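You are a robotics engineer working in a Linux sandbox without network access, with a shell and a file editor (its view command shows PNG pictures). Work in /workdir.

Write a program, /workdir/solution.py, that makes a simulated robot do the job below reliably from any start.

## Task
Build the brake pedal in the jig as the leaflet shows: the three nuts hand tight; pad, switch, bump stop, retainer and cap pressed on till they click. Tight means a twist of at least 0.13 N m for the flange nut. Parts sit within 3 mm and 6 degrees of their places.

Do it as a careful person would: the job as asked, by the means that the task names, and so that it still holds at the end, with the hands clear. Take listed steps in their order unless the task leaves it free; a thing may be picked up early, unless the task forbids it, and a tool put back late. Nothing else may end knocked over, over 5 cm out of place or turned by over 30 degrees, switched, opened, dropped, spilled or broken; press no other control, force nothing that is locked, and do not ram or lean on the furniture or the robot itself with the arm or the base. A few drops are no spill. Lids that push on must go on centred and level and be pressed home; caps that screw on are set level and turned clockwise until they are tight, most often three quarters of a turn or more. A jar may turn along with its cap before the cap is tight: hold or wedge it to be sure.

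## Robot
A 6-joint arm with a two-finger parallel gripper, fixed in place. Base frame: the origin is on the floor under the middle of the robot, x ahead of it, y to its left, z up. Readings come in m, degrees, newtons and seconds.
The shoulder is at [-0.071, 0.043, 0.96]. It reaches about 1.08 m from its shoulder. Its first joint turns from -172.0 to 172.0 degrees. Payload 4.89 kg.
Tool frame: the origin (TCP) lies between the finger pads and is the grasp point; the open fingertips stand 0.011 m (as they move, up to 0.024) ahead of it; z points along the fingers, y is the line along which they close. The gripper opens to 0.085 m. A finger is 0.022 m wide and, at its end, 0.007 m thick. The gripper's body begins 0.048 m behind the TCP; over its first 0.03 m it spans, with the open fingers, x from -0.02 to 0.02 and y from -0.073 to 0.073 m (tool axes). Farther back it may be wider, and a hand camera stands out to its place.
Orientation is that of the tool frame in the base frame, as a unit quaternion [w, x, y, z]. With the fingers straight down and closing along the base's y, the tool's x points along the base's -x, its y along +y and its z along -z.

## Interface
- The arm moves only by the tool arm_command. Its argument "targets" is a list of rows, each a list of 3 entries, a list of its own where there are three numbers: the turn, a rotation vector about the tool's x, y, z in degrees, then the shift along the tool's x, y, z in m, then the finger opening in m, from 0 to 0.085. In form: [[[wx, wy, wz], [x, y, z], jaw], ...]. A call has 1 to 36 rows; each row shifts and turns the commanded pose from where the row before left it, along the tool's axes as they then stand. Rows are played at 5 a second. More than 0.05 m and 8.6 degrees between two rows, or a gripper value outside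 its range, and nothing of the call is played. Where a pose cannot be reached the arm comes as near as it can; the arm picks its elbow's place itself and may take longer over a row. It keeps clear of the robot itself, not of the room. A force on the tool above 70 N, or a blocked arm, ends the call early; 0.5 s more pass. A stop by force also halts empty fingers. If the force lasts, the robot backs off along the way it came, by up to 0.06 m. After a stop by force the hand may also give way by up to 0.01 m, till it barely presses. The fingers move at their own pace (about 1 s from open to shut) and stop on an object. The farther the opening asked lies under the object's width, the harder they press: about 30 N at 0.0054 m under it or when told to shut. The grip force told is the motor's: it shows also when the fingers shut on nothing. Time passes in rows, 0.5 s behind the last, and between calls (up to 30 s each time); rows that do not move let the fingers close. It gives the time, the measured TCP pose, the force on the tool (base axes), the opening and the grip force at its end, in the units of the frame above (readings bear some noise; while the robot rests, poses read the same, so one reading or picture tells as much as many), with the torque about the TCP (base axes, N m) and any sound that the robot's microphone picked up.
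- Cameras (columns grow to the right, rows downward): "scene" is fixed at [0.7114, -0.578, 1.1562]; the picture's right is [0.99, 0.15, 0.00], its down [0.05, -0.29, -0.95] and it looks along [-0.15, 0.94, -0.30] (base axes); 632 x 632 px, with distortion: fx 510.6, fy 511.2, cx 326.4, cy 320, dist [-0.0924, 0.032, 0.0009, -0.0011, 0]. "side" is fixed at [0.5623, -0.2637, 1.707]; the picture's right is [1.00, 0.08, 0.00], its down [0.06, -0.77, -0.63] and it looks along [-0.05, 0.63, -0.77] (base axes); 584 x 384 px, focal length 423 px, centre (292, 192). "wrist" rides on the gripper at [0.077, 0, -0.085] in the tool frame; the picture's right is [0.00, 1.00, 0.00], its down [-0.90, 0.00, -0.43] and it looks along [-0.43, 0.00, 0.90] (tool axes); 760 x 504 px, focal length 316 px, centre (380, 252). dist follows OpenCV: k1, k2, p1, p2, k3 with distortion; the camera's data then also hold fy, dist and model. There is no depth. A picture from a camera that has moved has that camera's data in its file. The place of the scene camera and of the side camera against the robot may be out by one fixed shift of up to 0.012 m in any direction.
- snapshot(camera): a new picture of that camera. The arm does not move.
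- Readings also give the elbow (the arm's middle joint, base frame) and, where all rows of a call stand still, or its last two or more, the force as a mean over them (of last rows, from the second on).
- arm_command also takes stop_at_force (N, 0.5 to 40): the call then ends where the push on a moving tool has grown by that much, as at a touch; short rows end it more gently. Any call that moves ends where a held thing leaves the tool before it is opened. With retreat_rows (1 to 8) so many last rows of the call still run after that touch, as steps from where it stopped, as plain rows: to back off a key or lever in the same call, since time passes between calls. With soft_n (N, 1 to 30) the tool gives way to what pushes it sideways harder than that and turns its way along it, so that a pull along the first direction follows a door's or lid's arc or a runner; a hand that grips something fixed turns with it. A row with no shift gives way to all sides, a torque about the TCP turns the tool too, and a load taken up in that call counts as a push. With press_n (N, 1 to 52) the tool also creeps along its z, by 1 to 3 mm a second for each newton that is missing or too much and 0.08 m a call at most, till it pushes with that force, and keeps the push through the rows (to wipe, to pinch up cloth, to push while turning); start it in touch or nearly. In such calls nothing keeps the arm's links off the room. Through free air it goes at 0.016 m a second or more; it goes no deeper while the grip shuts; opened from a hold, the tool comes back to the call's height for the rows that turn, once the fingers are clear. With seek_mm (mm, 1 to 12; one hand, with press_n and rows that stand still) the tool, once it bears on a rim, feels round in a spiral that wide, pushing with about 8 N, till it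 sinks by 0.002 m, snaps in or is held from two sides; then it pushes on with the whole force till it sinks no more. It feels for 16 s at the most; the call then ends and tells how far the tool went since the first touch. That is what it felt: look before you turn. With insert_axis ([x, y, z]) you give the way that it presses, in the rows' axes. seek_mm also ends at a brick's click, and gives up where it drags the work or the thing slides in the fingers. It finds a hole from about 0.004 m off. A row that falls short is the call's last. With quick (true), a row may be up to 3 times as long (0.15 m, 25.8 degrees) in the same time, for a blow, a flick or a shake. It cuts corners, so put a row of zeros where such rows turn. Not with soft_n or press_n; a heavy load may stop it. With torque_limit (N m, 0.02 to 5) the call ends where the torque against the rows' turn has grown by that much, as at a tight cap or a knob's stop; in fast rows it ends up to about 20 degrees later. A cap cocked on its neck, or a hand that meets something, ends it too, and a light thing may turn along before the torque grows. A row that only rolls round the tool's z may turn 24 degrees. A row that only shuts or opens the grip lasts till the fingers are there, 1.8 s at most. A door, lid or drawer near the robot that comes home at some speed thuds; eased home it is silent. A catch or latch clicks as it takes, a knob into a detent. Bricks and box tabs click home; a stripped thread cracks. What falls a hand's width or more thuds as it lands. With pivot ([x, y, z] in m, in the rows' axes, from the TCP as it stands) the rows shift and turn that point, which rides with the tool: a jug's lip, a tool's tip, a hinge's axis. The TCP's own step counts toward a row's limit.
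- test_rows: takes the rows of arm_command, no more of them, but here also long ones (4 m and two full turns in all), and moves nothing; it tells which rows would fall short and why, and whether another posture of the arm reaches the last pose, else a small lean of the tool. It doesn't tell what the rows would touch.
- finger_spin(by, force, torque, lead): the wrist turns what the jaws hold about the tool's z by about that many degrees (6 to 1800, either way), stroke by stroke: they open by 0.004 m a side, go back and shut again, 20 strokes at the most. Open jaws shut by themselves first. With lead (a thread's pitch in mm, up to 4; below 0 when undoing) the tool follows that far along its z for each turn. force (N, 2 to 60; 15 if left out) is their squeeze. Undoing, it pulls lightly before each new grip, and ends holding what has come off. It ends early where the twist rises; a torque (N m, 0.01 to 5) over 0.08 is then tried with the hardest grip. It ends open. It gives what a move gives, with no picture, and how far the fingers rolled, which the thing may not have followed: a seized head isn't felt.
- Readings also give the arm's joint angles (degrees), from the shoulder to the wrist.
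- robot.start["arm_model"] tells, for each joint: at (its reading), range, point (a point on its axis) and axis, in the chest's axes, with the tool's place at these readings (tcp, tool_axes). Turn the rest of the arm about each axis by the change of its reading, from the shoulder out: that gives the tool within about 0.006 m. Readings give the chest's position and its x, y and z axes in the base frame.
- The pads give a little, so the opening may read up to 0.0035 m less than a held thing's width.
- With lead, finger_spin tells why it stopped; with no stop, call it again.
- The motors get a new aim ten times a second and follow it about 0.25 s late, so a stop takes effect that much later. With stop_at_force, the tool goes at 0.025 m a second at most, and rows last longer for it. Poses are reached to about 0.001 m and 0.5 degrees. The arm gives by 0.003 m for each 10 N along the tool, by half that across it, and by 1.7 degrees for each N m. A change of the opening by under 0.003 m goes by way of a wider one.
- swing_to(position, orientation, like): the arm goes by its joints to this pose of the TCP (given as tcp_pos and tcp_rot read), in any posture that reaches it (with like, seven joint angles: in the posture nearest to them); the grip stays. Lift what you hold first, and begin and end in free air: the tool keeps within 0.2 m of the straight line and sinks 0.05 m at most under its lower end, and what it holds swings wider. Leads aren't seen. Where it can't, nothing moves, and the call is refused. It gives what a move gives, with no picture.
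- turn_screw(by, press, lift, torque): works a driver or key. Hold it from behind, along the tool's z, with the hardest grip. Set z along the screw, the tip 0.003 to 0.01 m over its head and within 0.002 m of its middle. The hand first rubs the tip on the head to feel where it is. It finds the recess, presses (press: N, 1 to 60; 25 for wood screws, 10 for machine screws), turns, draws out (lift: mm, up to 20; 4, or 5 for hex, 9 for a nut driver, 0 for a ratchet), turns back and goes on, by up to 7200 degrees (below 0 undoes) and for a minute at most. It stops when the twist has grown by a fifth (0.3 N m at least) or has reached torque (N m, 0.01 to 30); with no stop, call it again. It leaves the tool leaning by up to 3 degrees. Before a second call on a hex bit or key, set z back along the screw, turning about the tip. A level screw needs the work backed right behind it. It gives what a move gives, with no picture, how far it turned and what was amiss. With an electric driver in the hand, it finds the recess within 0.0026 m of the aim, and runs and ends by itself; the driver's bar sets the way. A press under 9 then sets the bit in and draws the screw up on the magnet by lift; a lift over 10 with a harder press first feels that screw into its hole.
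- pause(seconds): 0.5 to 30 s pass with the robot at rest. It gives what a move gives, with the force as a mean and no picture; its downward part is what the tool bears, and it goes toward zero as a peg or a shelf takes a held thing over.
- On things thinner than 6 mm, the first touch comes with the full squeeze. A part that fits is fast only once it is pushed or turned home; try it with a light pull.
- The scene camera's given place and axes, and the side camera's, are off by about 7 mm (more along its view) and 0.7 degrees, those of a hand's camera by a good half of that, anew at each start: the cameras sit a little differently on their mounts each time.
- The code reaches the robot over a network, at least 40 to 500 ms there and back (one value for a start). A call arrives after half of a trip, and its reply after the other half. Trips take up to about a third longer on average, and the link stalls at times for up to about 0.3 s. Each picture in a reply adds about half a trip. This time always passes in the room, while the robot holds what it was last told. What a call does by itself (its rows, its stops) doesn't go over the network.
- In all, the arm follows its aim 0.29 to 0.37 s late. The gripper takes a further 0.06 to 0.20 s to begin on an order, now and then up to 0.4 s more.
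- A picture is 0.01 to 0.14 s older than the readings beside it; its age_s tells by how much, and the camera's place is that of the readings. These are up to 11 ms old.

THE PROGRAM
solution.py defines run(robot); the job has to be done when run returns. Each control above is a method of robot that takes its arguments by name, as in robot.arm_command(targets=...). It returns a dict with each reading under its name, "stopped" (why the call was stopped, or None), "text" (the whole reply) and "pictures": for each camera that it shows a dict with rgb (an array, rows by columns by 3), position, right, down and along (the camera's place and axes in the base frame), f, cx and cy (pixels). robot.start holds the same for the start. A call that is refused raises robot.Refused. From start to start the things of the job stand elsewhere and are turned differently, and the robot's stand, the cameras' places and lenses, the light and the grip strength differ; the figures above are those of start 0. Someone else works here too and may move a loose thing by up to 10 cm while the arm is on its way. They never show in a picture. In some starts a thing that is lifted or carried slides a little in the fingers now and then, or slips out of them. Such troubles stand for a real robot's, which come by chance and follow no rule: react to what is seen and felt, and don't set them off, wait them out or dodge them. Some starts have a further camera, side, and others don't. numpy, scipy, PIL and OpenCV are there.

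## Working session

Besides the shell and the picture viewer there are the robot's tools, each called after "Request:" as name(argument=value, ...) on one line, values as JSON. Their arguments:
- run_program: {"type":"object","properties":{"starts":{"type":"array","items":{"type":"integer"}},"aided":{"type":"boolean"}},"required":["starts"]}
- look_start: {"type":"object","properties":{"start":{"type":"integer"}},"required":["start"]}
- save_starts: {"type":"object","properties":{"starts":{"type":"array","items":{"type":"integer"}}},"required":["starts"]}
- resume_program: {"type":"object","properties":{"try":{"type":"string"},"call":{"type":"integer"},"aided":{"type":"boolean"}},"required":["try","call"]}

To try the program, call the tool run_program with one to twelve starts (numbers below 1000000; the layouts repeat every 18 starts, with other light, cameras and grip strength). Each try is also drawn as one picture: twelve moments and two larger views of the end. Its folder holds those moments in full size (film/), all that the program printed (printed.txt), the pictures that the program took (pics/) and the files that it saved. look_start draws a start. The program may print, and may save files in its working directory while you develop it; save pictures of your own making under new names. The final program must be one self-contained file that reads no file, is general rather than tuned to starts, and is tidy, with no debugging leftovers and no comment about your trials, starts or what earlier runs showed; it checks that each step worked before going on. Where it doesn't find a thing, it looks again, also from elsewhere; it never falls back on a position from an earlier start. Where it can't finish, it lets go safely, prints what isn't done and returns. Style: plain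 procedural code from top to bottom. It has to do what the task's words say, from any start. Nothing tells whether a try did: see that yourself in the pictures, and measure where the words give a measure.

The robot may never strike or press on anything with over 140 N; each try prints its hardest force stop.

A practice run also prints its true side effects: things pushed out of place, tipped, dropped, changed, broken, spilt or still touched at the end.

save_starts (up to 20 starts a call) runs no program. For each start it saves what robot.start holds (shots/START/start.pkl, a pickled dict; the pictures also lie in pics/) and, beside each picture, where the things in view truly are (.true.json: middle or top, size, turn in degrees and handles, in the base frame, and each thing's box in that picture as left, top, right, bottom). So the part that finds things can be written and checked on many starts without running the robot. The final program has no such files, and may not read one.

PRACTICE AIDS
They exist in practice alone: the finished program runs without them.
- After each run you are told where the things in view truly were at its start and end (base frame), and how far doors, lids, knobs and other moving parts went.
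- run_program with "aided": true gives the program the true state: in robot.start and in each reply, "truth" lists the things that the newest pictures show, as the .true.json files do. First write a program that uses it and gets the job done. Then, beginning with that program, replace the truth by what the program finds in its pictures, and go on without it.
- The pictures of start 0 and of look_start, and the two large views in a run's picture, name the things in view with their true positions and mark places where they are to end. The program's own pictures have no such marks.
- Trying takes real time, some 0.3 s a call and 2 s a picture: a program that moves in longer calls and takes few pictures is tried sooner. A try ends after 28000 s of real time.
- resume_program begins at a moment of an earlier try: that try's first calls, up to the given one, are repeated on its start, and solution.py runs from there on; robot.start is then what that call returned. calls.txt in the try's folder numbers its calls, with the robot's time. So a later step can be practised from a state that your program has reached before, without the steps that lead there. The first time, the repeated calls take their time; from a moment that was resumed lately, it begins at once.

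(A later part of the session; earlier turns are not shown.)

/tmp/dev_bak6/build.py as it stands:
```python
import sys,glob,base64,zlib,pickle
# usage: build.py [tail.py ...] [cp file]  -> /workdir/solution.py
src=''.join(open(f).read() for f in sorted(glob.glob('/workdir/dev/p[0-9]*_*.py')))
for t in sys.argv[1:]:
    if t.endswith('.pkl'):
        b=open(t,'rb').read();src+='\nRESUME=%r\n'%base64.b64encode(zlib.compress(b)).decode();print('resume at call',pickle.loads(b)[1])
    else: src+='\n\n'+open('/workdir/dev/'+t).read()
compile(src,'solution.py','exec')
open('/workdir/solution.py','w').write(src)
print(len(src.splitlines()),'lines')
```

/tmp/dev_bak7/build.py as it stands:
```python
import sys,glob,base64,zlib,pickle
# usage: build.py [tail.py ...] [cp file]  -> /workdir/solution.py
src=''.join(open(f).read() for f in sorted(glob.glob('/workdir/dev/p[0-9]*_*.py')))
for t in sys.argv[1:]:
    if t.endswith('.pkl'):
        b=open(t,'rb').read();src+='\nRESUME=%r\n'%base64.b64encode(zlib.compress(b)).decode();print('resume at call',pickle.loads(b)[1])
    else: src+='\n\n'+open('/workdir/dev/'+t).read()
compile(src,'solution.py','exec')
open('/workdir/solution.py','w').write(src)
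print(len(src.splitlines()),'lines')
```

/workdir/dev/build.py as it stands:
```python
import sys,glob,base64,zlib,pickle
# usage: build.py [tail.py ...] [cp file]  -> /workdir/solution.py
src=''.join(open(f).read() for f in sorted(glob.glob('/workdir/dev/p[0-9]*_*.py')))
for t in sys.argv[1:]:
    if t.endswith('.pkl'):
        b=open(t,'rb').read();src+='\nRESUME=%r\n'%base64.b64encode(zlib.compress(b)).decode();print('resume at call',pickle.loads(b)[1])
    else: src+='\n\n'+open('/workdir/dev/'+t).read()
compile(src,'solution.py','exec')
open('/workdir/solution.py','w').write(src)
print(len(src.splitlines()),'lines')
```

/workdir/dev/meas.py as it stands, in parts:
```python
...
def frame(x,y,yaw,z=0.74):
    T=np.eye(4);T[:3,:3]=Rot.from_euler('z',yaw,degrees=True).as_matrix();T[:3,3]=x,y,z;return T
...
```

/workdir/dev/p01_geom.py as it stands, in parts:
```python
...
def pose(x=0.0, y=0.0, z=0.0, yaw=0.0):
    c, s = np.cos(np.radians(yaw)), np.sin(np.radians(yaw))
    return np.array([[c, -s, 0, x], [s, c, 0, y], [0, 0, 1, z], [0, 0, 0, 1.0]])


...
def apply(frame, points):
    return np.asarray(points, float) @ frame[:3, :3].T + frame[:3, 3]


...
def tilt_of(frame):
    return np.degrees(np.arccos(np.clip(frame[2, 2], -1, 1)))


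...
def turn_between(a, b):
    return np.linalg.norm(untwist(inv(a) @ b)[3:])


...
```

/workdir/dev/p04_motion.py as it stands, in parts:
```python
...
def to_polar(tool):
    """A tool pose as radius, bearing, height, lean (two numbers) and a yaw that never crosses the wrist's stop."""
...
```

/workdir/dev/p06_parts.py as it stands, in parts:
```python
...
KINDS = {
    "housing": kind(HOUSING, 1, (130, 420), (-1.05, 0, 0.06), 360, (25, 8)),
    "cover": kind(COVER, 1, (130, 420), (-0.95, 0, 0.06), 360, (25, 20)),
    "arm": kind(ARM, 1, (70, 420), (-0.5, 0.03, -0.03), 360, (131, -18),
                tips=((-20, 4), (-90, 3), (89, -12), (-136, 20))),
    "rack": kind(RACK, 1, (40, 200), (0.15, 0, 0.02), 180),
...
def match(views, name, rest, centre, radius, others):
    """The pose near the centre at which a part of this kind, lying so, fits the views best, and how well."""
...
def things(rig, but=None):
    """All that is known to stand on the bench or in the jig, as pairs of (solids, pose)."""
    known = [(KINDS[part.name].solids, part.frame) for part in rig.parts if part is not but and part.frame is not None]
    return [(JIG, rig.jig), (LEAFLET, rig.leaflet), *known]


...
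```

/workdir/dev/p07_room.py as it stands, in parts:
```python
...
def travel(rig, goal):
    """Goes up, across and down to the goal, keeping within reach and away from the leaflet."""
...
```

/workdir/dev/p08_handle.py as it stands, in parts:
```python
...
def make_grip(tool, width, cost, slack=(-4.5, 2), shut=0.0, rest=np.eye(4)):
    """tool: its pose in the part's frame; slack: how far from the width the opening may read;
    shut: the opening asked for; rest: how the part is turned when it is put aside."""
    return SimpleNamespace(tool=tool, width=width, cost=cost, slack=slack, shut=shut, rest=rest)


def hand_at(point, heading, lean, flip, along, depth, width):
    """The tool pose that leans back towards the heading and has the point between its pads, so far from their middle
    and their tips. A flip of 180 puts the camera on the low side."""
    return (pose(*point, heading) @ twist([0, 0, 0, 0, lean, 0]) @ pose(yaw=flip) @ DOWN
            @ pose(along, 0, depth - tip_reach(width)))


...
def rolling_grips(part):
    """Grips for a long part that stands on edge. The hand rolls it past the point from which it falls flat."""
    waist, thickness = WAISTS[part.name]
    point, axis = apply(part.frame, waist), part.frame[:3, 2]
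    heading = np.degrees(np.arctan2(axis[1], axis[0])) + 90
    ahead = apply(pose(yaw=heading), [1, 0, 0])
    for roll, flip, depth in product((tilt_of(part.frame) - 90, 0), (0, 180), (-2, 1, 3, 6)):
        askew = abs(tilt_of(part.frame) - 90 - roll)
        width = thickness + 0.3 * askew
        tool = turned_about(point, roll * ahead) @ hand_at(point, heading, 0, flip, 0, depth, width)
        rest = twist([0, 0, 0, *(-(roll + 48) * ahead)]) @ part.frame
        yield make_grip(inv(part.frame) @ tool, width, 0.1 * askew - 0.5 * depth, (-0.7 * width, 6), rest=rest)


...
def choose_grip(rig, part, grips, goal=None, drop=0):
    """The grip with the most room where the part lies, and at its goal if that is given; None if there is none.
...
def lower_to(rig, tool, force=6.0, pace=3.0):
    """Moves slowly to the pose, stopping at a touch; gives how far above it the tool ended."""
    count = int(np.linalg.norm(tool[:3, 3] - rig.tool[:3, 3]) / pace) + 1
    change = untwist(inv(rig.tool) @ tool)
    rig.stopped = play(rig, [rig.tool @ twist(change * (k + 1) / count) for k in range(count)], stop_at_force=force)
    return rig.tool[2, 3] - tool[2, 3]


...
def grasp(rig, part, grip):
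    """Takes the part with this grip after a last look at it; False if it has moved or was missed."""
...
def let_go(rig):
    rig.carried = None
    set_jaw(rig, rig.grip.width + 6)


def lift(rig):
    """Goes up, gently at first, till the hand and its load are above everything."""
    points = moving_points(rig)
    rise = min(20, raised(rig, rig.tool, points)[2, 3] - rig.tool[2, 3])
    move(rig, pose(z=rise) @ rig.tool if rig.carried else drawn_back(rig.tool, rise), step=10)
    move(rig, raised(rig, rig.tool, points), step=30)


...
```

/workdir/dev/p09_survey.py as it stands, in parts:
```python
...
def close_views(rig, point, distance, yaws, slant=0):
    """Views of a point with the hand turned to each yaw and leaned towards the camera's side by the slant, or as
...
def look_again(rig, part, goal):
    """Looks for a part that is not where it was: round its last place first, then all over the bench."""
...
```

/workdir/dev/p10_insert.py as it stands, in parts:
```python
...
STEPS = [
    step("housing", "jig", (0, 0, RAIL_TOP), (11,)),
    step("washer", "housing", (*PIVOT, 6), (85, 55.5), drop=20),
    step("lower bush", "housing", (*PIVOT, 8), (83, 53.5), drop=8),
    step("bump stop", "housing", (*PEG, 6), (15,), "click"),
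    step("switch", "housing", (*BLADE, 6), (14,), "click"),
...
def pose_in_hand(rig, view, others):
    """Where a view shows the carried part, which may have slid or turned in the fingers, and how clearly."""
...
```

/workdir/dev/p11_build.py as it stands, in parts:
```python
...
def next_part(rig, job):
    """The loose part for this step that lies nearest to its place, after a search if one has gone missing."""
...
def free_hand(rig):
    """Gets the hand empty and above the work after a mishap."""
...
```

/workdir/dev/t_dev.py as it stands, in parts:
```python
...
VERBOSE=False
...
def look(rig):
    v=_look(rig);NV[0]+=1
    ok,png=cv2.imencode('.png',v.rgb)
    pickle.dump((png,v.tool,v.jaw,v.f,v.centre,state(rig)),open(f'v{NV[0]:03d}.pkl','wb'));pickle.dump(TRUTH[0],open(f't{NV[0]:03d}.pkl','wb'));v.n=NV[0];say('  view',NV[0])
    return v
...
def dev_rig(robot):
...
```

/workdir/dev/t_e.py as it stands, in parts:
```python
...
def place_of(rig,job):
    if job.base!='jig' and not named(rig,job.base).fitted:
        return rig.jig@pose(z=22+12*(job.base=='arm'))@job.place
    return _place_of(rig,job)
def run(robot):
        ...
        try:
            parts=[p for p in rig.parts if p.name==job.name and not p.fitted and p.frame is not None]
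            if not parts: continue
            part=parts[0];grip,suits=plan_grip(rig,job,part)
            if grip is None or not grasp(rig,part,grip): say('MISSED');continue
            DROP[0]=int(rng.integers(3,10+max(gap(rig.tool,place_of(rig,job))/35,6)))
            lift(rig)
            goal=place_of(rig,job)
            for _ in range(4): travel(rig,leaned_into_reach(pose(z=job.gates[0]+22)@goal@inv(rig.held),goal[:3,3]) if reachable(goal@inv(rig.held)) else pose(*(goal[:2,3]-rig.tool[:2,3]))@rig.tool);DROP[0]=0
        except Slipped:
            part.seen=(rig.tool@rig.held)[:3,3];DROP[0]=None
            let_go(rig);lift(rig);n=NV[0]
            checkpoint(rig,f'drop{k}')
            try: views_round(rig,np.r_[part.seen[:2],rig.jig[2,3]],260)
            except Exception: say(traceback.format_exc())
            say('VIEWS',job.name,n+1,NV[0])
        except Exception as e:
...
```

```bash
cd /workdir/dev; python - <<'E'
s=open('p08_handle.py').read()
s=s.replace("product((tilt_of(part.frame) - 90, 0), (0, 180), (-2, 1, 3, 6)):\n        askew = abs(tilt_of(part.frame) - 90 - roll)","product((beyond, 0), (0, 180), (-2, 1, 3, 6)):\n        askew = beyond - roll").replace("    ahead = apply(pose(yaw=heading), [1, 0, 0])\n","    ahead, beyond = apply(pose(yaw=heading), [1, 0, 0]), max(0, tilt_of(part.frame) - 90)\n")
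open('p08_handle.py','w').write(s)
E
cat > t_d.py <<'E'
def run(robot):
    global VERBOSE
    rig,resumed=dev_rig(robot)
    job=STEPS[1]
    part=next_part(rig,job) if False else [p for p in rig.parts if p.name=='washer' and p.frame is None][0]
    look_again(rig,part,place_of(rig,job));VERBOSE=True
    home=rig.jig@pose(345,-95,0)
    for rep in range(3):
      for lean,z,along,depth,shut in [(54,2.2,10.4,2,23.2),(54,2.2,10.4,2,21.5),(54,2.2,9.4,2.5,22.3),(47,2.2,10.4,2,23.2),(47,2.2,9.4,2.5,22.3),(54,2.2,9.4,2.5,0.01)]:
        grips=[make_grip(hand_at((0,0,z),h,lean,0,along,depth,25.8),25.8,0,shut=shut) for h in range(0,360,10) if abs((part.frame@pose(yaw=h))[2,1])<0.05]
        part.failed=[];f0=part.frame;part.seen=f0[:3,3]
        grip=choose_grip(rig,part,grips);res='nogrip'
        try:
            if grip:
                res='missed'
                if grasp(rig,part,grip):
                    res=f'w{rig.width:.1f} f{rig.reply["grip_force"]:.1f}';t0=rig.tool
                    lift(rig);res+=' lifted'
                    travel(rig,pose(-150,100,130)@t0@pose(yaw=0));res+=' carried'
                    travel(rig,pose(z=25)@t0);res+=f' back w{rig.width:.1f} f{rig.reply["grip_force"]:.1f}'
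                    v=look(rig);fr,sc=pose_in_hand(rig,v,things(rig));res+=f' turned {turn_between(fr,v.tool@rig.held):.0f} sc {sc:.2f}'
                    lower_to(rig,pose(z=2)@t0);let_go(rig);lift(rig)
        except Slipped:
            res+=' SLIP';free_hand(rig)
        print(lean,along,depth,shut,round(tilt_of(f0)),res)
        part.frame=None
        vs=close_views(rig,part.seen*[1,1,0]+[0,0,rig.jig[2,3]],190,[np.degrees(to_polar(rig.tool)[1])])
        f,s=match(vs,'washer',KINDS['washer'].rests[0],(*part.seen[:2],rig.jig[2,3]),30,things(rig))
        if s>0.5: part.frame=f
        else: look_again(rig,part,place_of(rig,job))
        if part.frame is None: print('lost');return
E
python build.py t_dev.py t_d.py ../runs/034_start28/cp_slip79.pkl
```

```text
resume at call 79
2047 lines
```

Request:
resume_program(try="034_start28", call=79, aided=true)

```text
start 28: the program ran to its end; ended at 485 s after 113 calls; force stops 0; side effects: none; picture: runs/035_start28/film.png
truly, at the start (base frame, m): pedal housing middle [0.3, 0.716, 0.786], turned 132.0 degrees; bare pedal arm middle [0.328, 0.363, 0.763], turned -45.0 degrees; thrust washer middle [0.498, 0.152, 0.753], turned -45.0 degrees; flanged bush middle [0.544, 0.183, 0.748], turned -41.0 degrees; spacer tube middle [0.578, 0.048, 0.768], turned -2.0 degrees; thrust washer middle [0.533, 0.108, 0.753], turned -36.0 degrees; flanged bush middle [0.595, 0.156, 0.748], turned -38.0 degrees; spacer tube middle [0.667, 0.353, 0.768], turned 27.0 degrees; push rod middle [0.133, 0.511, 0.745], turned -141.0 degrees; spring sleeve middle [0.655, 0.003, 0.748], turned 118.0 degrees; return spring middle [0.645, 0.238, 0.747], turned -39.0 degrees; housing cover middle [0.159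, 0.591, 0.751], turned -48.0 degrees; ribbed pad middle [0.885, 0.195, 0.765], turned 134.0 degrees; rod retainer middle [0.441, 0.178, 0.746], turned -163.0 degrees; bump stop middle [0.46, 0.241, 0.754], turned -138.0 degrees; stop lamp switch middle [0.723, 0.135, 0.755], turned 96.0 degrees
truly, at the end (base frame, m): 
54 10.4 2 23.2 0 nogrip
54 10.4 2 21.5 0 nogrip
54 9.4 2.5 22.3 0 nogrip
47 10.4 2 23.2 0 w24.8 f3.4 lifted carried back w24.3 f2.2 turned 0 sc 0.73
47 9.4 2.5 22.3 0 nogrip
54 9.4 2.5 0.01 0 nogrip
54 10.4 2 23.2 0 nogrip
54 10.4 2 21.5 0 nogrip
54 9.4 2.5 22.3 0 nogrip
47 10.4 2 23.2 0 w24.9 f3.1 lifted carried back w24.5 f2.1 turned 0 sc 0.77
47 9.4 2.5 22.3 0 nogrip
54 9.4 2.5 0.01 0 nogrip
54 10.4 2 23.2 0 nogrip
54 10.4 2 21.5 0 nogrip
54 9.4 2.5 22.3 0 nogrip
47 10.4 2 23.2 0 w24.7 f3.2 lifted carried back w24.4 f2.3 turned 0 sc 0.80
47 9.4 2.5 22.3 0 nogrip
54 9.4 2.5 0.01 0 nogrip
```

```bash
cd /workdir/dev; python - <<'E'
s=open('t_d.py').read()
a=s.index("      for lean,z,along");b=s.index("        grips=[")
s=s[:a]+'''      for lean,along,depth,shut in [(47,10.4,2,23.2),(47,10.4,3,23.2),(47,10.4,3,21.8),(50,10.4,3,22.5),(50,10.4,3,19),(40,10.4,2,23.2),(40,10.4,3.2,23.2)]:
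        z=0.4+depth*np.cos(np.radians(lean))+(11-along)*np.sin(np.radians(lean))
'''+s[b:]
s=s.replace("range(3)","range(4)")
open('t_d.py','w').write(s)
E
python build.py t_dev.py t_d.py ../runs/034_start26/cp_slip107.pkl
```

```text
resume at call 107
2048 lines
```

Request:
resume_program(try="034_start26", call=107, aided=true)

```text
start 26: the program ran to its end; ended at 1400 s after 566 calls; force stops 0; side effects: none; picture: runs/036_start26/film.png
truly, at the start (base frame, m): pedal housing middle [0.273, 0.828, 0.786], turned 140.0 degrees; bare pedal arm middle [0.256, 0.41, 0.763], turned -36.0 degrees; thrust washer middle [0.464, 0.18, 0.752], turned -50.0 degrees; flanged bush middle [0.585, 0.127, 0.748], turned -135.0 degrees; spacer tube middle [0.501, 0.253, 0.768], turned 16.0 degrees; thrust washer middle [0.507, 0.147, 0.753], turned -47.0 degrees; flanged bush middle [0.601, 0.221, 0.748], turned -46.0 degrees; spacer tube middle [0.687, 0.194, 0.768], turned 112.0 degrees; push rod middle [0.105, 0.612, 0.745], turned -120.0 degrees; spring sleeve middle [0.549, 0.061, 0.748], turned 45.0 degrees; return spring middle [0.775, 0.385, 0.747], turned -127.0 degrees; housing cover middle [0.201, 0.684, 0.751], turned -43.0 degrees; ribbed pad middle [0.871, 0.338, 0.765], turned -65.0 degrees; rod retainer middle [0.748, 0.246, 0.746], turned -152.0 degrees; bump stop middle [0.381, 0.258, 0.754], turned -180.0 degrees; stop lamp switch middle [0.668, 0.039, 0.755], turned 13.0 degrees
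truly, at the end (base frame, m): pedal housing middle [0.341, 0.539, 0.808], turned -45.0 degrees; bare pedal arm middle [0.256, 0.41, 0.763], turned -36.0 degrees; thrust washer middle [0.567, 0.15, 0.741], turned -147.0 degrees; flanged bush middle [0.585, 0.127, 0.748], turned -135.0 degrees; spacer tube middle [0.501, 0.253, 0.768], turned 16.0 degrees; thrust washer middle [0.507, 0.147, 0.753], turned -47.0 degrees; flanged bush middle [0.601, 0.221, 0.748], turned -46.0 degrees; spacer tube middle [0.687, 0.194, 0.768], turned 112.0 degrees; push rod middle [0.105, 0.612, 0.745], turned -120.0 degrees; spring sleeve middle [0.549, 0.061, 0.748], turned 45.0 degrees; return spring middle [0.775, 0.385, 0.747], turned -127.0 degrees; housing cover middle [0.201, 0.684, 0.751], turned -43.0 degrees; ribbed pad middle [0.871, 0.338, 0.765], turned -65.0 degrees; rod retainer middle [0.748, 0.246, 0.746], turned -152.0 degrees; bump stop middle [0.381, 0.258, 0.754], turned -180.0 degrees; stop lamp switch middle [0.668, 0.039, 0.755], turned 13.0 degrees
47 10.4 2 23.2 0 w24.9 f6.3 lifted carried back w24.9 f6.1 turned 1 sc 0.91
47 10.4 3 23.2 0 w24.4 f3.6 SLIP
47 10.4 3 21.8 0 w21.6 f3.3 SLIP
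50 10.4 3 22.5 0 missed
50 10.4 3 19 0 w26.0 f32.2 SLIP
40 10.4 2 23.2 0 w25.3 f6.1 SLIP
40 10.4 3.2 23.2 0 missed
47 10.4 2 23.2 0 w25.0 f5.1 SLIP
47 10.4 3 23.2 0 w24.8 f5.6 lifted carried back w24.8 f5.3 turned 0 sc 0.56
47 10.4 3 21.8 0 w24.8 f15.1 lifted carried back w24.8 f15.8 turned 0 sc 0.60
50 10.4 3 22.5 0 w24.9 f10.9 lifted carried back w24.9 f11.5 turned 0 sc 0.56
50 10.4 3 19 0 w24.7 f24.5 lifted carried back w24.7 f24.4 turned 0 sc 0.57
40 10.4 2 23.2 0 w25.0 f6.1 SLIP
40 10.4 3.2 23.2 0 w24.9 f6.9 SLIP
47 10.4 2 23.2 0 w24.8 f5.1 lifted carried back w24.8 f5.1 turned 0 sc 0.70
47 10.4 3 23.2 0 w24.7 f5.5 lifted carried back w24.7 f4.8 turned 0 sc 0.65
47 10.4 3 21.8 0 w24.8 f12.3 lifted carried back w24.8 f11.9 turned 1 sc 0.64
50 10.4 3 22.5 0 w24.8 f9.9 SLIP
50 10.4 3 19 0 missed
40 10.4 2 23.2 0 w25.2 f5.0 SLIP
40 10.4 3.2 23.2 0 w24.7 f6.8 SLIP
47 10.4 2 23.2 0 w24.8 f6.5 lifted carried back w24.8 f5.5 turned 0 sc 0.70
47 10.4 3 23.2 0 w24.6 f4.5 lifted carried back w24.6 f4.8 turned 0 sc 0.72
47 10.4 3 21.8 0 missed
50 10.4 3 22.5 0 w24.8 f7.6 lifted carried back w24.8 f7.2 turned 0 sc 0.77
50 10.4 3 19 0 w24.7 f25.0 lifted carried back w24.7 f25.5 turned 0 sc 0.72
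40 10.4 2 23.2 0 w24.4 f2.9 SLIP
40 10.4 3.2 23.2 0 w22.6 f3.0 SLIP
```

```bash
cd /workdir; ls; ls dev; wc -l dev/p*.py
```

```text
dev
m.png
m2.png
pics
runs
shots
solution.py
start0
ba.py
build.py
c1.py
c2.py
c3.py
c4.py
c5.py
c6.py
c7.py
c8.py
c9.py
com.py
d1.py
d2.py
d3.py
d4.py
d5.py
dims.py
drops.py
e1.py
e10.py
e11.py
e12.py
e13.py
e14.py
e15.py
e16.py
e17.py
e18.py
e19.py
e2.py
e20.py
e3.py
e4.py
e5.py
e6.py
e7.py
e8.py
e9.py
fd.py
geo.py
lg.sh
lg2.sh
lib.py
meas.py
mkcp.py
mot0.py
old5
p00_head.py
p01_geom.py
p02_models.py
p03_vision.py
p04_motion.py
p05_find.py
p06_parts.py
p07_room.py
p08_handle.py
p09_survey.py
p10_insert.py
p11_build.py
pad1.py
pad2.py
show.py
st.sh
stats.py
sv.py
t_a.py
t_b.py
t_c.py
t_d.py
t_dev.py
t_drop.py
t_e.py
t_f.py
t_final.py
t_first.py
t_survey.py
vw.py
zoom.py
   14 dev/p00_head.py
  215 dev/p01_geom.py
   94 dev/p02_models.py
  181 dev/p03_vision.py
  166 dev/p04_motion.py
   77 dev/p05_find.py
  185 dev/p06_parts.py
   93 dev/p07_room.py
  288 dev/p08_handle.py
  247 dev/p09_survey.py
  194 dev/p10_insert.py
  217 dev/p11_build.py
   17 dev/pad1.py
   11 dev/pad2.py
 1999 total
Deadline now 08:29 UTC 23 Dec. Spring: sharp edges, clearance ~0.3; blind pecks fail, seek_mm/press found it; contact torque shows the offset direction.
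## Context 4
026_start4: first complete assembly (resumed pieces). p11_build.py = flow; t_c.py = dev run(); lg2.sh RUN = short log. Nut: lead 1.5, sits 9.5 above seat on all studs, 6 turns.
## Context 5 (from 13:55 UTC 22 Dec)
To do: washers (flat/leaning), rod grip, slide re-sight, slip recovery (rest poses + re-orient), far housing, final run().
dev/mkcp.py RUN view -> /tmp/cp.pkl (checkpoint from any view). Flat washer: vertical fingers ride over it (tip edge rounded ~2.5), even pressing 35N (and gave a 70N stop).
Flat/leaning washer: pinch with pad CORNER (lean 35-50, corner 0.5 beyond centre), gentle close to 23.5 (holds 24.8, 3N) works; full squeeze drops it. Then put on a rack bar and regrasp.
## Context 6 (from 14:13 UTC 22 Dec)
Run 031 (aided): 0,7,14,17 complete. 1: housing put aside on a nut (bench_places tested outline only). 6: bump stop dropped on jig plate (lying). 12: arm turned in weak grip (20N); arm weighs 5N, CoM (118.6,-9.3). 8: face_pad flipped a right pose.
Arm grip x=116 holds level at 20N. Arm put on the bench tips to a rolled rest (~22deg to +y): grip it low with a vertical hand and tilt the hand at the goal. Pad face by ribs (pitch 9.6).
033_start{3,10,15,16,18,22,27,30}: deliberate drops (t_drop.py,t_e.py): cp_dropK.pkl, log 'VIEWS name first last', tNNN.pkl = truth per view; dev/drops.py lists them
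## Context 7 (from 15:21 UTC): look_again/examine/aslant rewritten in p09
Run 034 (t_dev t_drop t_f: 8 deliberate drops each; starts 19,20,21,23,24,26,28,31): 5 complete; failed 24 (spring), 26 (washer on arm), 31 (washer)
```

```bash
cd /workdir/dev; cat build.py; echo ------; cat t_dev.py; echo ------; cat t_c.py; echo ------; cat t_final.py; echo ------; cat p00_head.py; wc -c p*.py
```

```text
import sys,glob,base64,zlib,pickle
# usage: build.py [tail.py ...] [cp file]  -> /workdir/solution.py
src=''.join(open(f).read() for f in sorted(glob.glob('/workdir/dev/p[0-9]*_*.py')))
for t in sys.argv[1:]:
    if t.endswith('.pkl'):
        b=open(t,'rb').read();src+='\nRESUME=%r\n'%base64.b64encode(zlib.compress(b)).decode();print('resume at call',pickle.loads(b)[1])
    else: src+='\n\n'+open('/workdir/dev/'+t).read()
compile(src,'solution.py','exec')
open('/workdir/solution.py','w').write(src)
print(len(src.splitlines()),'lines')
------
import pickle,time,os,base64,traceback,zlib
np.set_printoptions(suppress=True,linewidth=200,precision=2)
TRUTH=[None];LOGF=open('log.txt','w');NCALL=[0];NV=[0];T0=time.time()
def say(*a):
    LOGF.write(f'[{NCALL[0]} {time.time()-T0:.0f}s] '+' '.join(str(np.round(x,2)) if isinstance(x,(float,np.ndarray,np.floating)) else str(x) for x in a)+'\n');LOGF.flush()
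class Spy:
    def __init__(s,robot): s._r=robot;s.start=robot.start;s.Refused=robot.Refused
    def __getattr__(s,n):
        f=getattr(s._r,n)
        def g(**k):
            r=f(**k);NCALL[0]+=1
            if n=='snapshot': TRUTH[0]=r.get('truth')
            if n!='snapshot':
                extra={a:b for a,b in r.items() if a not in ('stopped','text','clock','tcp_pos','tcp_rot','wrist_force','ft_torque','grip_width','grip_force','joint angles','elbow','chest position','chest axes','pictures','truth','joints allow a turn about the tool\'s z of')}
                opts={a:b for a,b in k.items() if a!='targets'}
                if r.get('stopped') or extra or opts or VERBOSE: say('  >',n,len(k.get('targets',[])),opts,'p',np.array(r['tcp_pos'])*1000,'F',r['wrist_force'],'T',r['ft_torque'],'w',r['grip_width']*1000,'g',r['grip_force'],(r['stopped'] or '')[:90],{a:b for a,b in extra.items() if not a.startswith('stopped')} or '')
            return r
        return g
VERBOSE=False
def state(rig): return {k:v for k,v in vars(rig).items() if k not in ('robot','reply')}
_look=look
def look(rig):
    v=_look(rig);NV[0]+=1
    ok,png=cv2.imencode('.png',v.rgb)
    pickle.dump((png,v.tool,v.jaw,v.f,v.centre,state(rig)),open(f'v{NV[0]:03d}.pkl','wb'));pickle.dump(TRUTH[0],open(f't{NV[0]:03d}.pkl','wb'));v.n=NV[0];say('  view',NV[0])
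    return v
def checkpoint(rig,name):
    pickle.dump((state(rig),NCALL[0],NV[0]),open(f'cp_{name}.pkl','wb'));say('CHECKPOINT',name,'call',NCALL[0],'clock',rig.reply['clock'])
def dev_rig(robot):
    robot=Spy(robot)
    if 'RESUME' in globals():
        st,NCALL[0],NV[0]=pickle.loads(zlib.decompress(base64.b64decode(RESUME)))
        rig=SimpleNamespace(robot=robot,**st);rig.reply={'clock':0};rig.heard=[]
        rig.__dict__.setdefault('surveys',1)
        for p in rig.parts: p.__dict__.setdefault('failed',[]);p.__dict__.setdefault('seen',None)
        if 'tcp_pos' in robot.start: take_reading(rig,robot.start)
        return rig,True
    return make_rig(robot),False
def rel(rig,frame): return untwist(inv(rig.jig@pose(z=RAIL_TOP))@frame)
------
def run(robot):
    global VERBOSE
    rig,resumed=dev_rig(robot)
    try:
        if not resumed:
            prepare(rig)
            say('missing',[p.name for p in rig.parts if p.frame is None])
            checkpoint(rig,'prepared')
        VERBOSE=True
        for k in range(sum(p.fitted for p in rig.parts),LAST):
            say('=== STEP',k,STEPS[k].name)
            do_step(rig,STEPS[k]);checkpoint(rig,f'done{k}')
        withdraw(rig)
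        print('ALL DONE')
    except Exception as e:
        say(traceback.format_exc());print('FAILED',sum(p.fitted for p in rig.parts),repr(e)[:150]);look(rig)
LAST=20
------
def run(robot):
    rig, done = make_rig(robot), 0
    try:
        prepare(rig)
        for job in STEPS:
            do_step(rig, job)
            done += 1
        print("The pedal is built.")
    except (Trouble, robot.Refused) as trouble:
        print(f"Stopped, as {trouble}. Not done: {', '.join(job.name for job in STEPS[done:])}.")
    try:
        withdraw(rig)
    except (Trouble, robot.Refused) as trouble:
        print(f"The hand may not be clear, as {trouble}.")
------
"""Builds the brake pedal in its jig, step by step as the leaflet shows.

Everything is found with the hand camera, by fitting the edges of solid models to its pictures.
Lengths are in mm and angles in degrees; a pose is a 4 x 4 matrix in the robot's base frame.
"""
import re
from itertools import islice, product
from types import SimpleNamespace

import cv2
import numpy as np
from scipy import ndimage, optimize
from scipy.spatial.transform import Rotation

  462 p00_head.py
 9376 p01_geom.py
 5401 p02_models.py
 9632 p03_vision.py
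 6470 p04_motion.py
 3848 p05_find.py
 9951 p06_parts.py
 4646 p07_room.py
15014 p08_handle.py
12574 p09_survey.py
 8938 p10_insert.py
 8388 p11_build.py
  835 pad1.py
  657 pad2.py
96192 total
```

```bash
cd /workdir/dev; cat p08_handle.py
```

```text
# ---------------------------------------------------------------- taking hold of a part

ALL_ROUND = range(0, 180, 10)
STEEP, ANY_LEAN = (0, 10, -10), range(-48, 49, 6)
LEANS = {"housing": ANY_LEAN, "washer": [0], "nut": [0], "rod": [10]}    # for fitting a part, if not STEEP

# Ways to hold each kind, best first: x, y, height of the fingertips, width, and the lines along which they may close.
GRIPS = {
    "housing": [(25, 64.65, 30, 6.7, [90]), (*PIVOT, 62.5, 9.6, range(10, 90, 10)),
                (*LEFT_STUD, 50, 9.6, (150, 160, 170, 180)), (*RIGHT_STUD, 50, 9.6, (0, 10, 20, 30))],
    "washer": [(0, 0, -1.8, 25.8, ALL_ROUND)],
    "lower bush": [(0, 0, 6, 18, ALL_ROUND)],
    "bump stop": [(0, 0, 10, 15.9, ALL_ROUND)],
    "switch": [(0, 0, 10, 20, [0])],
    "arm": [(115.8, 0.55, 4, 24, [90.5])],
    "upper bush": [(0, 0, 11, 26, ALL_ROUND)],
    "rod": [(0, 0, 1.5, 19.6, (150, 165, 180, 195)), (0, 42, 1.5, 8, [0])],
    "sleeve": [(0, 0, 2.5, 17.9, ALL_ROUND)],
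    "retainer": [(0, 0, 2, 17.9, ALL_ROUND)],
    "spacer": [(0, 0, 38, 16.8, ALL_ROUND)],
    "spring": [(0, 0, 2.5, 23, [158]), (0, 0, 3.5, 23, ALL_ROUND)],
    "cover": [(24, 39.25, 7, 12, [90])],
    "nut": [(0, 0, 3, 16.7, (0, 60, 120))],
    "pad": [(0, 0.4, 22, 68, [0]), (0, 0.4, 28, 16.5, [90])],
    "cap": [(0, 0, 2, 16, ALL_ROUND)],
}
# Where to hold the long parts when they stand on edge, and how thick they are there.
WAISTS = {"rod": ((0, 38, 4.9), 8), "spring": ((0, 0, 6.9), 14), "arm": ((115.8, 0.55, 12.9), 8.2)}


def make_grip(tool, width, cost, slack=(-4.5, 2), shut=0.0, rest=np.eye(4)):
    """tool: its pose in the part's frame; slack: how far from the width the opening may read;
    shut: the opening asked for; rest: how the part is turned when it is put aside."""
    return SimpleNamespace(tool=tool, width=width, cost=cost, slack=slack, shut=shut, rest=rest)


def hand_at(point, heading, lean, flip, along, depth, width):
    """The tool pose that leans back towards the heading and has the point between its pads, so far from their middle
    and their tips. A flip of 180 puts the camera on the low side."""
    return (pose(*point, heading) @ twist([0, 0, 0, 0, lean, 0]) @ pose(yaw=flip) @ DOWN
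            @ pose(along, 0, depth - tip_reach(width)))


def plain_grips(name, leans):
    """Grips for an upright part. A leaning hand holds it near the low corner of its pads."""
    for rank, (x, y, z, width, lines) in enumerate(GRIPS[name]):
        for line, lean, flip in product(lines, leans, (0, 180)):
            sine = np.sin(np.radians(lean))
            along = 11 * sine / (0.15 + abs(sine))
            point = (x, y, z + (11 - abs(along)) * abs(sine))
            tool = hand_at(point, line - 90, lean, flip, -along if flip else along, 0, width)
            yield make_grip(tool, width, 4 * rank + 0.3 * abs(lean))


def slanted_grips(part):
    """Grips for a part that lies aslant: with the hand as slanted as the part, or closing level on its edges."""
    for grip in plain_grips(part.name, STEEP):
        yield grip
        tool = part.frame @ grip.tool
        axis = np.cross([0, 0, 1], tool[:3, 1])
        turn = np.degrees(np.arcsin(tool[2, 1])) * axis / np.linalg.norm(axis)
        level = turned_about(apply(tool, [0, 0, tip_reach(grip.width) - 9]), turn) @ tool
        for rise in (0, 1, 2, 3, 4.5):
            yield make_grip(inv(part.frame) @ pose(z=rise) @ level, grip.width, grip.cost + 3 + rise)


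def pinches(part):
    """Grips for a washer with no room under it: the fingertips are too round for its edge, but their corners hold it
    if they close gently."""
    for heading in range(0, 360, 10):
        if abs((part.frame @ pose(yaw=heading))[2, 1]) < 0.05:
            yield make_grip(hand_at((0, 0, 2.2), heading, 40, 0, 10.4, 2, 25.8), 25.8, 0, shut=23.2)
            yield make_grip(hand_at((0, 0, 2.2), heading, 36, 180, -10.4, 2, 25.8), 25.8, 2, shut=23.2)


def righting_grips(part):
    """Grips for a part that has tipped over. The hand leans towards its top and ends leaning the other way, which
    gives it up to a quarter turn; where there is no room for that, it only moves the part."""
    sort, tilt = KINDS[part.name], tilt_of(part.frame)
    point = apply(part.frame, [0, 0, sort.height * (0.3 if tilt > 135 else 0.7)])
    if tilt > 135:
        headings = yaw_of(part.frame) + 90 + np.arange(0, 360, 180 if sort.period == 360 else 30)
    else:
        headings = [np.degrees(np.arctan2(part.frame[1, 2], part.frame[0, 2]))]
    ways = [(54, 0, 92), (38, 180, 92)] + [(lean, flip, 0) for lean in (0, -20, 20, -40) for flip in (0, 180)]
    for heading in headings:
        across = apply(pose(yaw=heading), [0, 1, 0])
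        width = np.ptp(apply(part.frame, sort.points) @ across)
        for lean, flip, turn in ways:
            rest = twist([0, 0, 0, *(-min(turn, tilt) * across)]) @ part.frame
            for along, depth in product(range(-8, 9, 2), (3.5, 6, 9)):
                tool = inv(part.frame) @ hand_at(point, heading, lean, flip, along, depth, width)
                corners = apply(rest @ tool, [(x, 0, tip_reach(width)) for x in (-11, 11)])
                fall = max(0, apply(rest, sort.points)[:, 2].min() - corners[:, 2].min())
                cost = fall - 0.2 * depth + 0.1 * abs(along) + (0 if turn else 25 + 0.1 * abs(lean))
                yield make_grip(tool, width, cost, (-11, 6), rest=rest)


def rolling_grips(part):
    """Grips for a long part that stands on edge. The hand rolls it past the point from which it falls flat."""
    waist, thickness = WAISTS[part.name]
    point, axis = apply(part.frame, waist), part.frame[:3, 2]
    heading = np.degrees(np.arctan2(axis[1], axis[0])) + 90
    ahead, beyond = apply(pose(yaw=heading), [1, 0, 0]), max(0, tilt_of(part.frame) - 90)
    for roll, flip, depth in product((beyond, 0), (0, 180), (-2, 1, 3, 6)):
        askew = beyond - roll
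        width = thickness + 0.3 * askew
        tool = turned_about(point, roll * ahead) @ hand_at(point, heading, 0, flip, 0, depth, width)
        rest = twist([0, 0, 0, *(-(roll + 48) * ahead)]) @ part.frame
        yield make_grip(inv(part.frame) @ tool, width, 0.1 * askew - 0.5 * depth, (-0.7 * width, 6), rest=rest)


def goals_like(name, goal):
    """All poses in which the part is as good as at the goal."""
    return [goal @ pose(yaw=yaw) for yaw in np.arange(0, 360, KINDS[name].period or 7.5)]


def within_reach(rig, tool, hanging):
    """Whether the arm gets to this pose from above, with something hanging so far below the TCP."""
    high = pose(z=max(0, rig.jig[2, 3] + CLEAR_HEIGHT + hanging - tool[2, 3])) @ tool
    return reachable(tool) and reachable(high)


def best_placing(rig, room, grip, goals, drop):
    """Of the part's goals, the one with the most room for the hand that holds it so: its worth, and that goal."""
    hand = np.vstack([hand_points(grip.width), hand_points(grip.width + 6)])
    best = (0, None)
    for goal in goals:
        tool = pose(z=drop) @ goal @ grip.tool
        if within_reach(rig, tool, grip.tool[2, 3]):
            margin = clearance(room, tool, hand)
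            worth = margin and margin + 1 - abs(arm_posture(tool)[1]) / 180
            best = max(best, (worth, goal), key=lambda entry: entry[0])
    return best


def choose_grip(rig, part, grips, goal=None, drop=0):
    """The grip with the most room where the part lies, and at its goal if that is given; None if there is none.
    Grips like those that failed on this part count for less."""
    here = surroundings(rig, part.frame[:3, 3], part, with_part=tilt_of(part.frame) < 5)
    there = None if goal is None else surroundings(rig, goal[:3, 3], part)
    hands, placings = {}, {}
    best, best_worth = None, -np.inf
    for grip in grips:
        tool = part.frame @ grip.tool
        if not within_reach(rig, tool, tool[2, 3] - rig.jig[2, 3]):
            continue
        cost = grip.cost + abs(arm_posture(tool)[1]) / 180
        cost += sum(max(0, 5 - turn_between(tool, failed) / 15) for failed in part.failed)
        for spare in (7,) if grip.shut else (12, 7):
            if (grip.width, spare) not in hands:
                hands[grip.width, spare] = np.vstack([hand_points(grip.width + more) for more in (3.5, spare)])
            margin = clearance(here, tool, hands[grip.width, spare])
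            if margin and there:
                key = (grip.cost, *grip.tool[2].round(2), yaw_of(grip.tool) if KINDS[part.name].period == 360 else 0)
                if key not in placings:
                    placings[key] = best_placing(rig, there, grip, goals_like(part.name, goal), drop)[0]
                margin = min(margin, 2 * placings[key])
            worth = min(margin, 5) + 0.1 * margin + 0.3 * spare - cost
            if margin and worth > best_worth:
                best, best_worth = SimpleNamespace(**vars(grip), opening=grip.width + spare, margin=margin), worth
    return best


def lower_to(rig, tool, force=6.0, pace=3.0):
    """Moves slowly to the pose, stopping at a touch; gives how far above it the tool ended."""
    count = int(np.linalg.norm(tool[:3, 3] - rig.tool[:3, 3]) / pace) + 1
    change = untwist(inv(rig.tool) @ tool)
    rig.stopped = play(rig, [rig.tool @ twist(change * (k + 1) / count) for k in range(count)], stop_at_force=force)
    return rig.tool[2, 3] - tool[2, 3]


def check_part(rig, part, views):
    """Refines the part's pose from new views; False if it is no longer there."""
    sort, others = KINDS[part.name], things(rig, part)
    may_turn = sort.period or part.name != "washer" and 1 < tilt_of(part.frame) < 179
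    frame = scan(views[0], sort.solids, part.frame, 8, (-4, -2, 0, 2, 4) if may_turn else (0,), others, sort.middle)
    frame = fit(views, sort.solids, frame, (*LEVEL[:5], 10 if may_turn else 0), others,
                about=pose(*middle_of(part.name, frame)))
    if likeness(views, part.name, frame, others) < 0.3:
        return False
    part.frame = frame
    return True


def drawn_back(tool, height):
    """The tool pose, raised by this much in the plane of its pads."""
    up = [0, 0, 1] - tool[2, 1] * tool[:3, 1]
    return pose(*height * up / up[2]) @ tool


def grasp(rig, part, grip):
    """Takes the part with this grip after a last look at it; False if it has moved or was missed."""
    tool = part.frame @ grip.tool
    lowest = apply(tool, hand_points(grip.opening))[:, 2].min()
    rise = max(apply(part.frame, KINDS[part.name].points)[:, 2].max() + 18 - lowest, 32)
    rig.jaw = min(grip.opening, OPEN)
    travel(rig, drawn_back(tool, rise))
    settle(rig, drawn_back(tool, rise), 1.0)
    if not check_part(rig, part, [look(rig)]) or gap(part.frame @ grip.tool, tool) > max(3, grip.margin):
        return False
    tool = part.frame @ grip.tool
    if grip.shut:
        settle(rig, pose(z=8) @ tool, 0.4)
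        reached = lower_to(rig, pose(z=-2.5) @ tool, 2.0, 1.0) < 3.5
    else:
        settle(rig, drawn_back(tool, rise), 1.0)
        reached = lower_to(rig, tool) < 2.5 or not rig.stopped
        if reached:
            settle(rig, tool, 0.8)
    if reached:
        set_jaw(rig, grip.shut)
    if not (reached and grip.slack[0] < rig.width - grip.width < grip.slack[1] and rig.reply["grip_force"] > 1.5):
        say('not held', reached, rig.width, rig.reply["grip_force"])
        set_jaw(rig, grip.opening)
        move(rig, drawn_back(rig.tool, rise))
        return False
    off = untwist(inv(rig.tool) @ tool)
    rig.carried, rig.held, rig.grip = part, twist(off * [1, 0, 1, 0, 1, 0]) @ inv(grip.tool), grip
    part.frame = None
    return True


def let_go(rig):
    rig.carried = None
    set_jaw(rig, rig.grip.width + 6)


def lift(rig):
    """Goes up, gently at first, till the hand and its load are above everything."""
    points = moving_points(rig)
    rise = min(20, raised(rig, rig.tool, points)[2, 3] - rig.tool[2, 3])
    move(rig, pose(z=rise) @ rig.tool if rig.carried else drawn_back(rig.tool, rise), step=10)
    move(rig, raised(rig, rig.tool, points), step=30)


def bench_places(rig, room):
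    """Poses for the carried part on the bench, those with the most room round it and well within reach first."""
    sort = KINDS[rig.carried.name]
    lying = pose(*-middle_of(rig.carried.name, rig.grip.rest)) @ rig.grip.rest
    outline = apply(lying, sort.points)
    lowest = min(outline[:, 2].min(), apply(lying @ inv(rig.held), hand_points(rig.width))[:, 2].min())
    covered = np.vstack([share * outline[::7] for share in np.arange(0, 1.01, 0.125)])
    free = cv2.distanceTransform((room.tops[0] < rig.jig[2, 3] + 1).astype(np.uint8), cv2.DIST_L2, 5)
    offers = []
    for x, y, yaw in product(range(-280, 500, 20), range(-170, 240, 20), range(0, 360, 30)):
        middle = rig.jig @ pose(x, y, -lowest, yaw)
        columns, rows = np.clip(apply(middle, covered)[:, :2] - room.corner, 0, MAP_SIZE - 1).astype(int).T
        space = min(free[rows, columns].min(), apply(pose(y=y, yaw=yaw), covered)[:, 1].min() - BENCH_FRONT)
        radius = gap(middle, pose(*SHOULDER))
        if space > 5 and 400 < radius < 820:
            offers.append((min(space, 60) - 0.05 * max(0, radius - 600) - 0.01 * gap(middle, rig.tool), middle @ lying))
    return [place for _, place in sorted(offers, key=lambda offer: -offer[0])]


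def bar_places(rig):
    """Free poses for a washer on the bars of the rack, with the fingers on either side of the bar."""
    rack, turn = named(rig, "rack").frame, yaw_of(inv(rig.held))
    places = [rack @ pose(x, y, BAR_TOP, yaw - turn) for y in (0, 8, -8) for x in BARS for yaw in (90, 270, 60, 240)]
    return [place for place in places if all(gap(place, other) > 30 for solids, other in things(rig) if solids is WASHER)]


def put_aside(rig):
    """Puts the carried part down by feel where it can be taken afresh."""
    part = rig.carried
    room, hand = surroundings(rig, apply(rig.jig, [115, 0, 0]), part), hand_points(rig.grip.width + 8)
    for place in (bar_places(rig) if part.name == "washer" else []) + bench_places(rig, room):
        tool = place @ inv(rig.held)
        tools = [pose(z=1.5) @ tool]
        if 50 < tilt_of(place) < 135:    # leave room for the grip that is to right it
            heading = np.degrees(np.arctan2(place[1, 2], place[0, 2]))
            tools.append(hand_at(middle_of(part.name, place) + [0, 0, 10], heading, 54, 0, 0, 0, rig.grip.width))
        if all(within_reach(rig, each, each[2, 3] - rig.jig[2, 3]) and clearance(room, each, hand) >= 3 for each in tools):
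            break
    else:
        raise Trouble(f"there is no room to put the {part.name} down")
    say('aside', rel(rig, place))
    travel(rig, pose(z=25) @ tool)
    settle(rig, pose(z=25) @ tool, 1.0)
    lower_to(rig, pose(z=5) @ tool)
    if not rig.stopped:
        lower_to(rig, pose(z=0 if rig.grip.shut else -6) @ tool, 3.0, 1.0)
    let_go(rig)
    part.seen = middle_of(part.name, place)
    part.frame = place if np.array_equal(rig.grip.rest, np.eye(4)) else None
    lift(rig)
```

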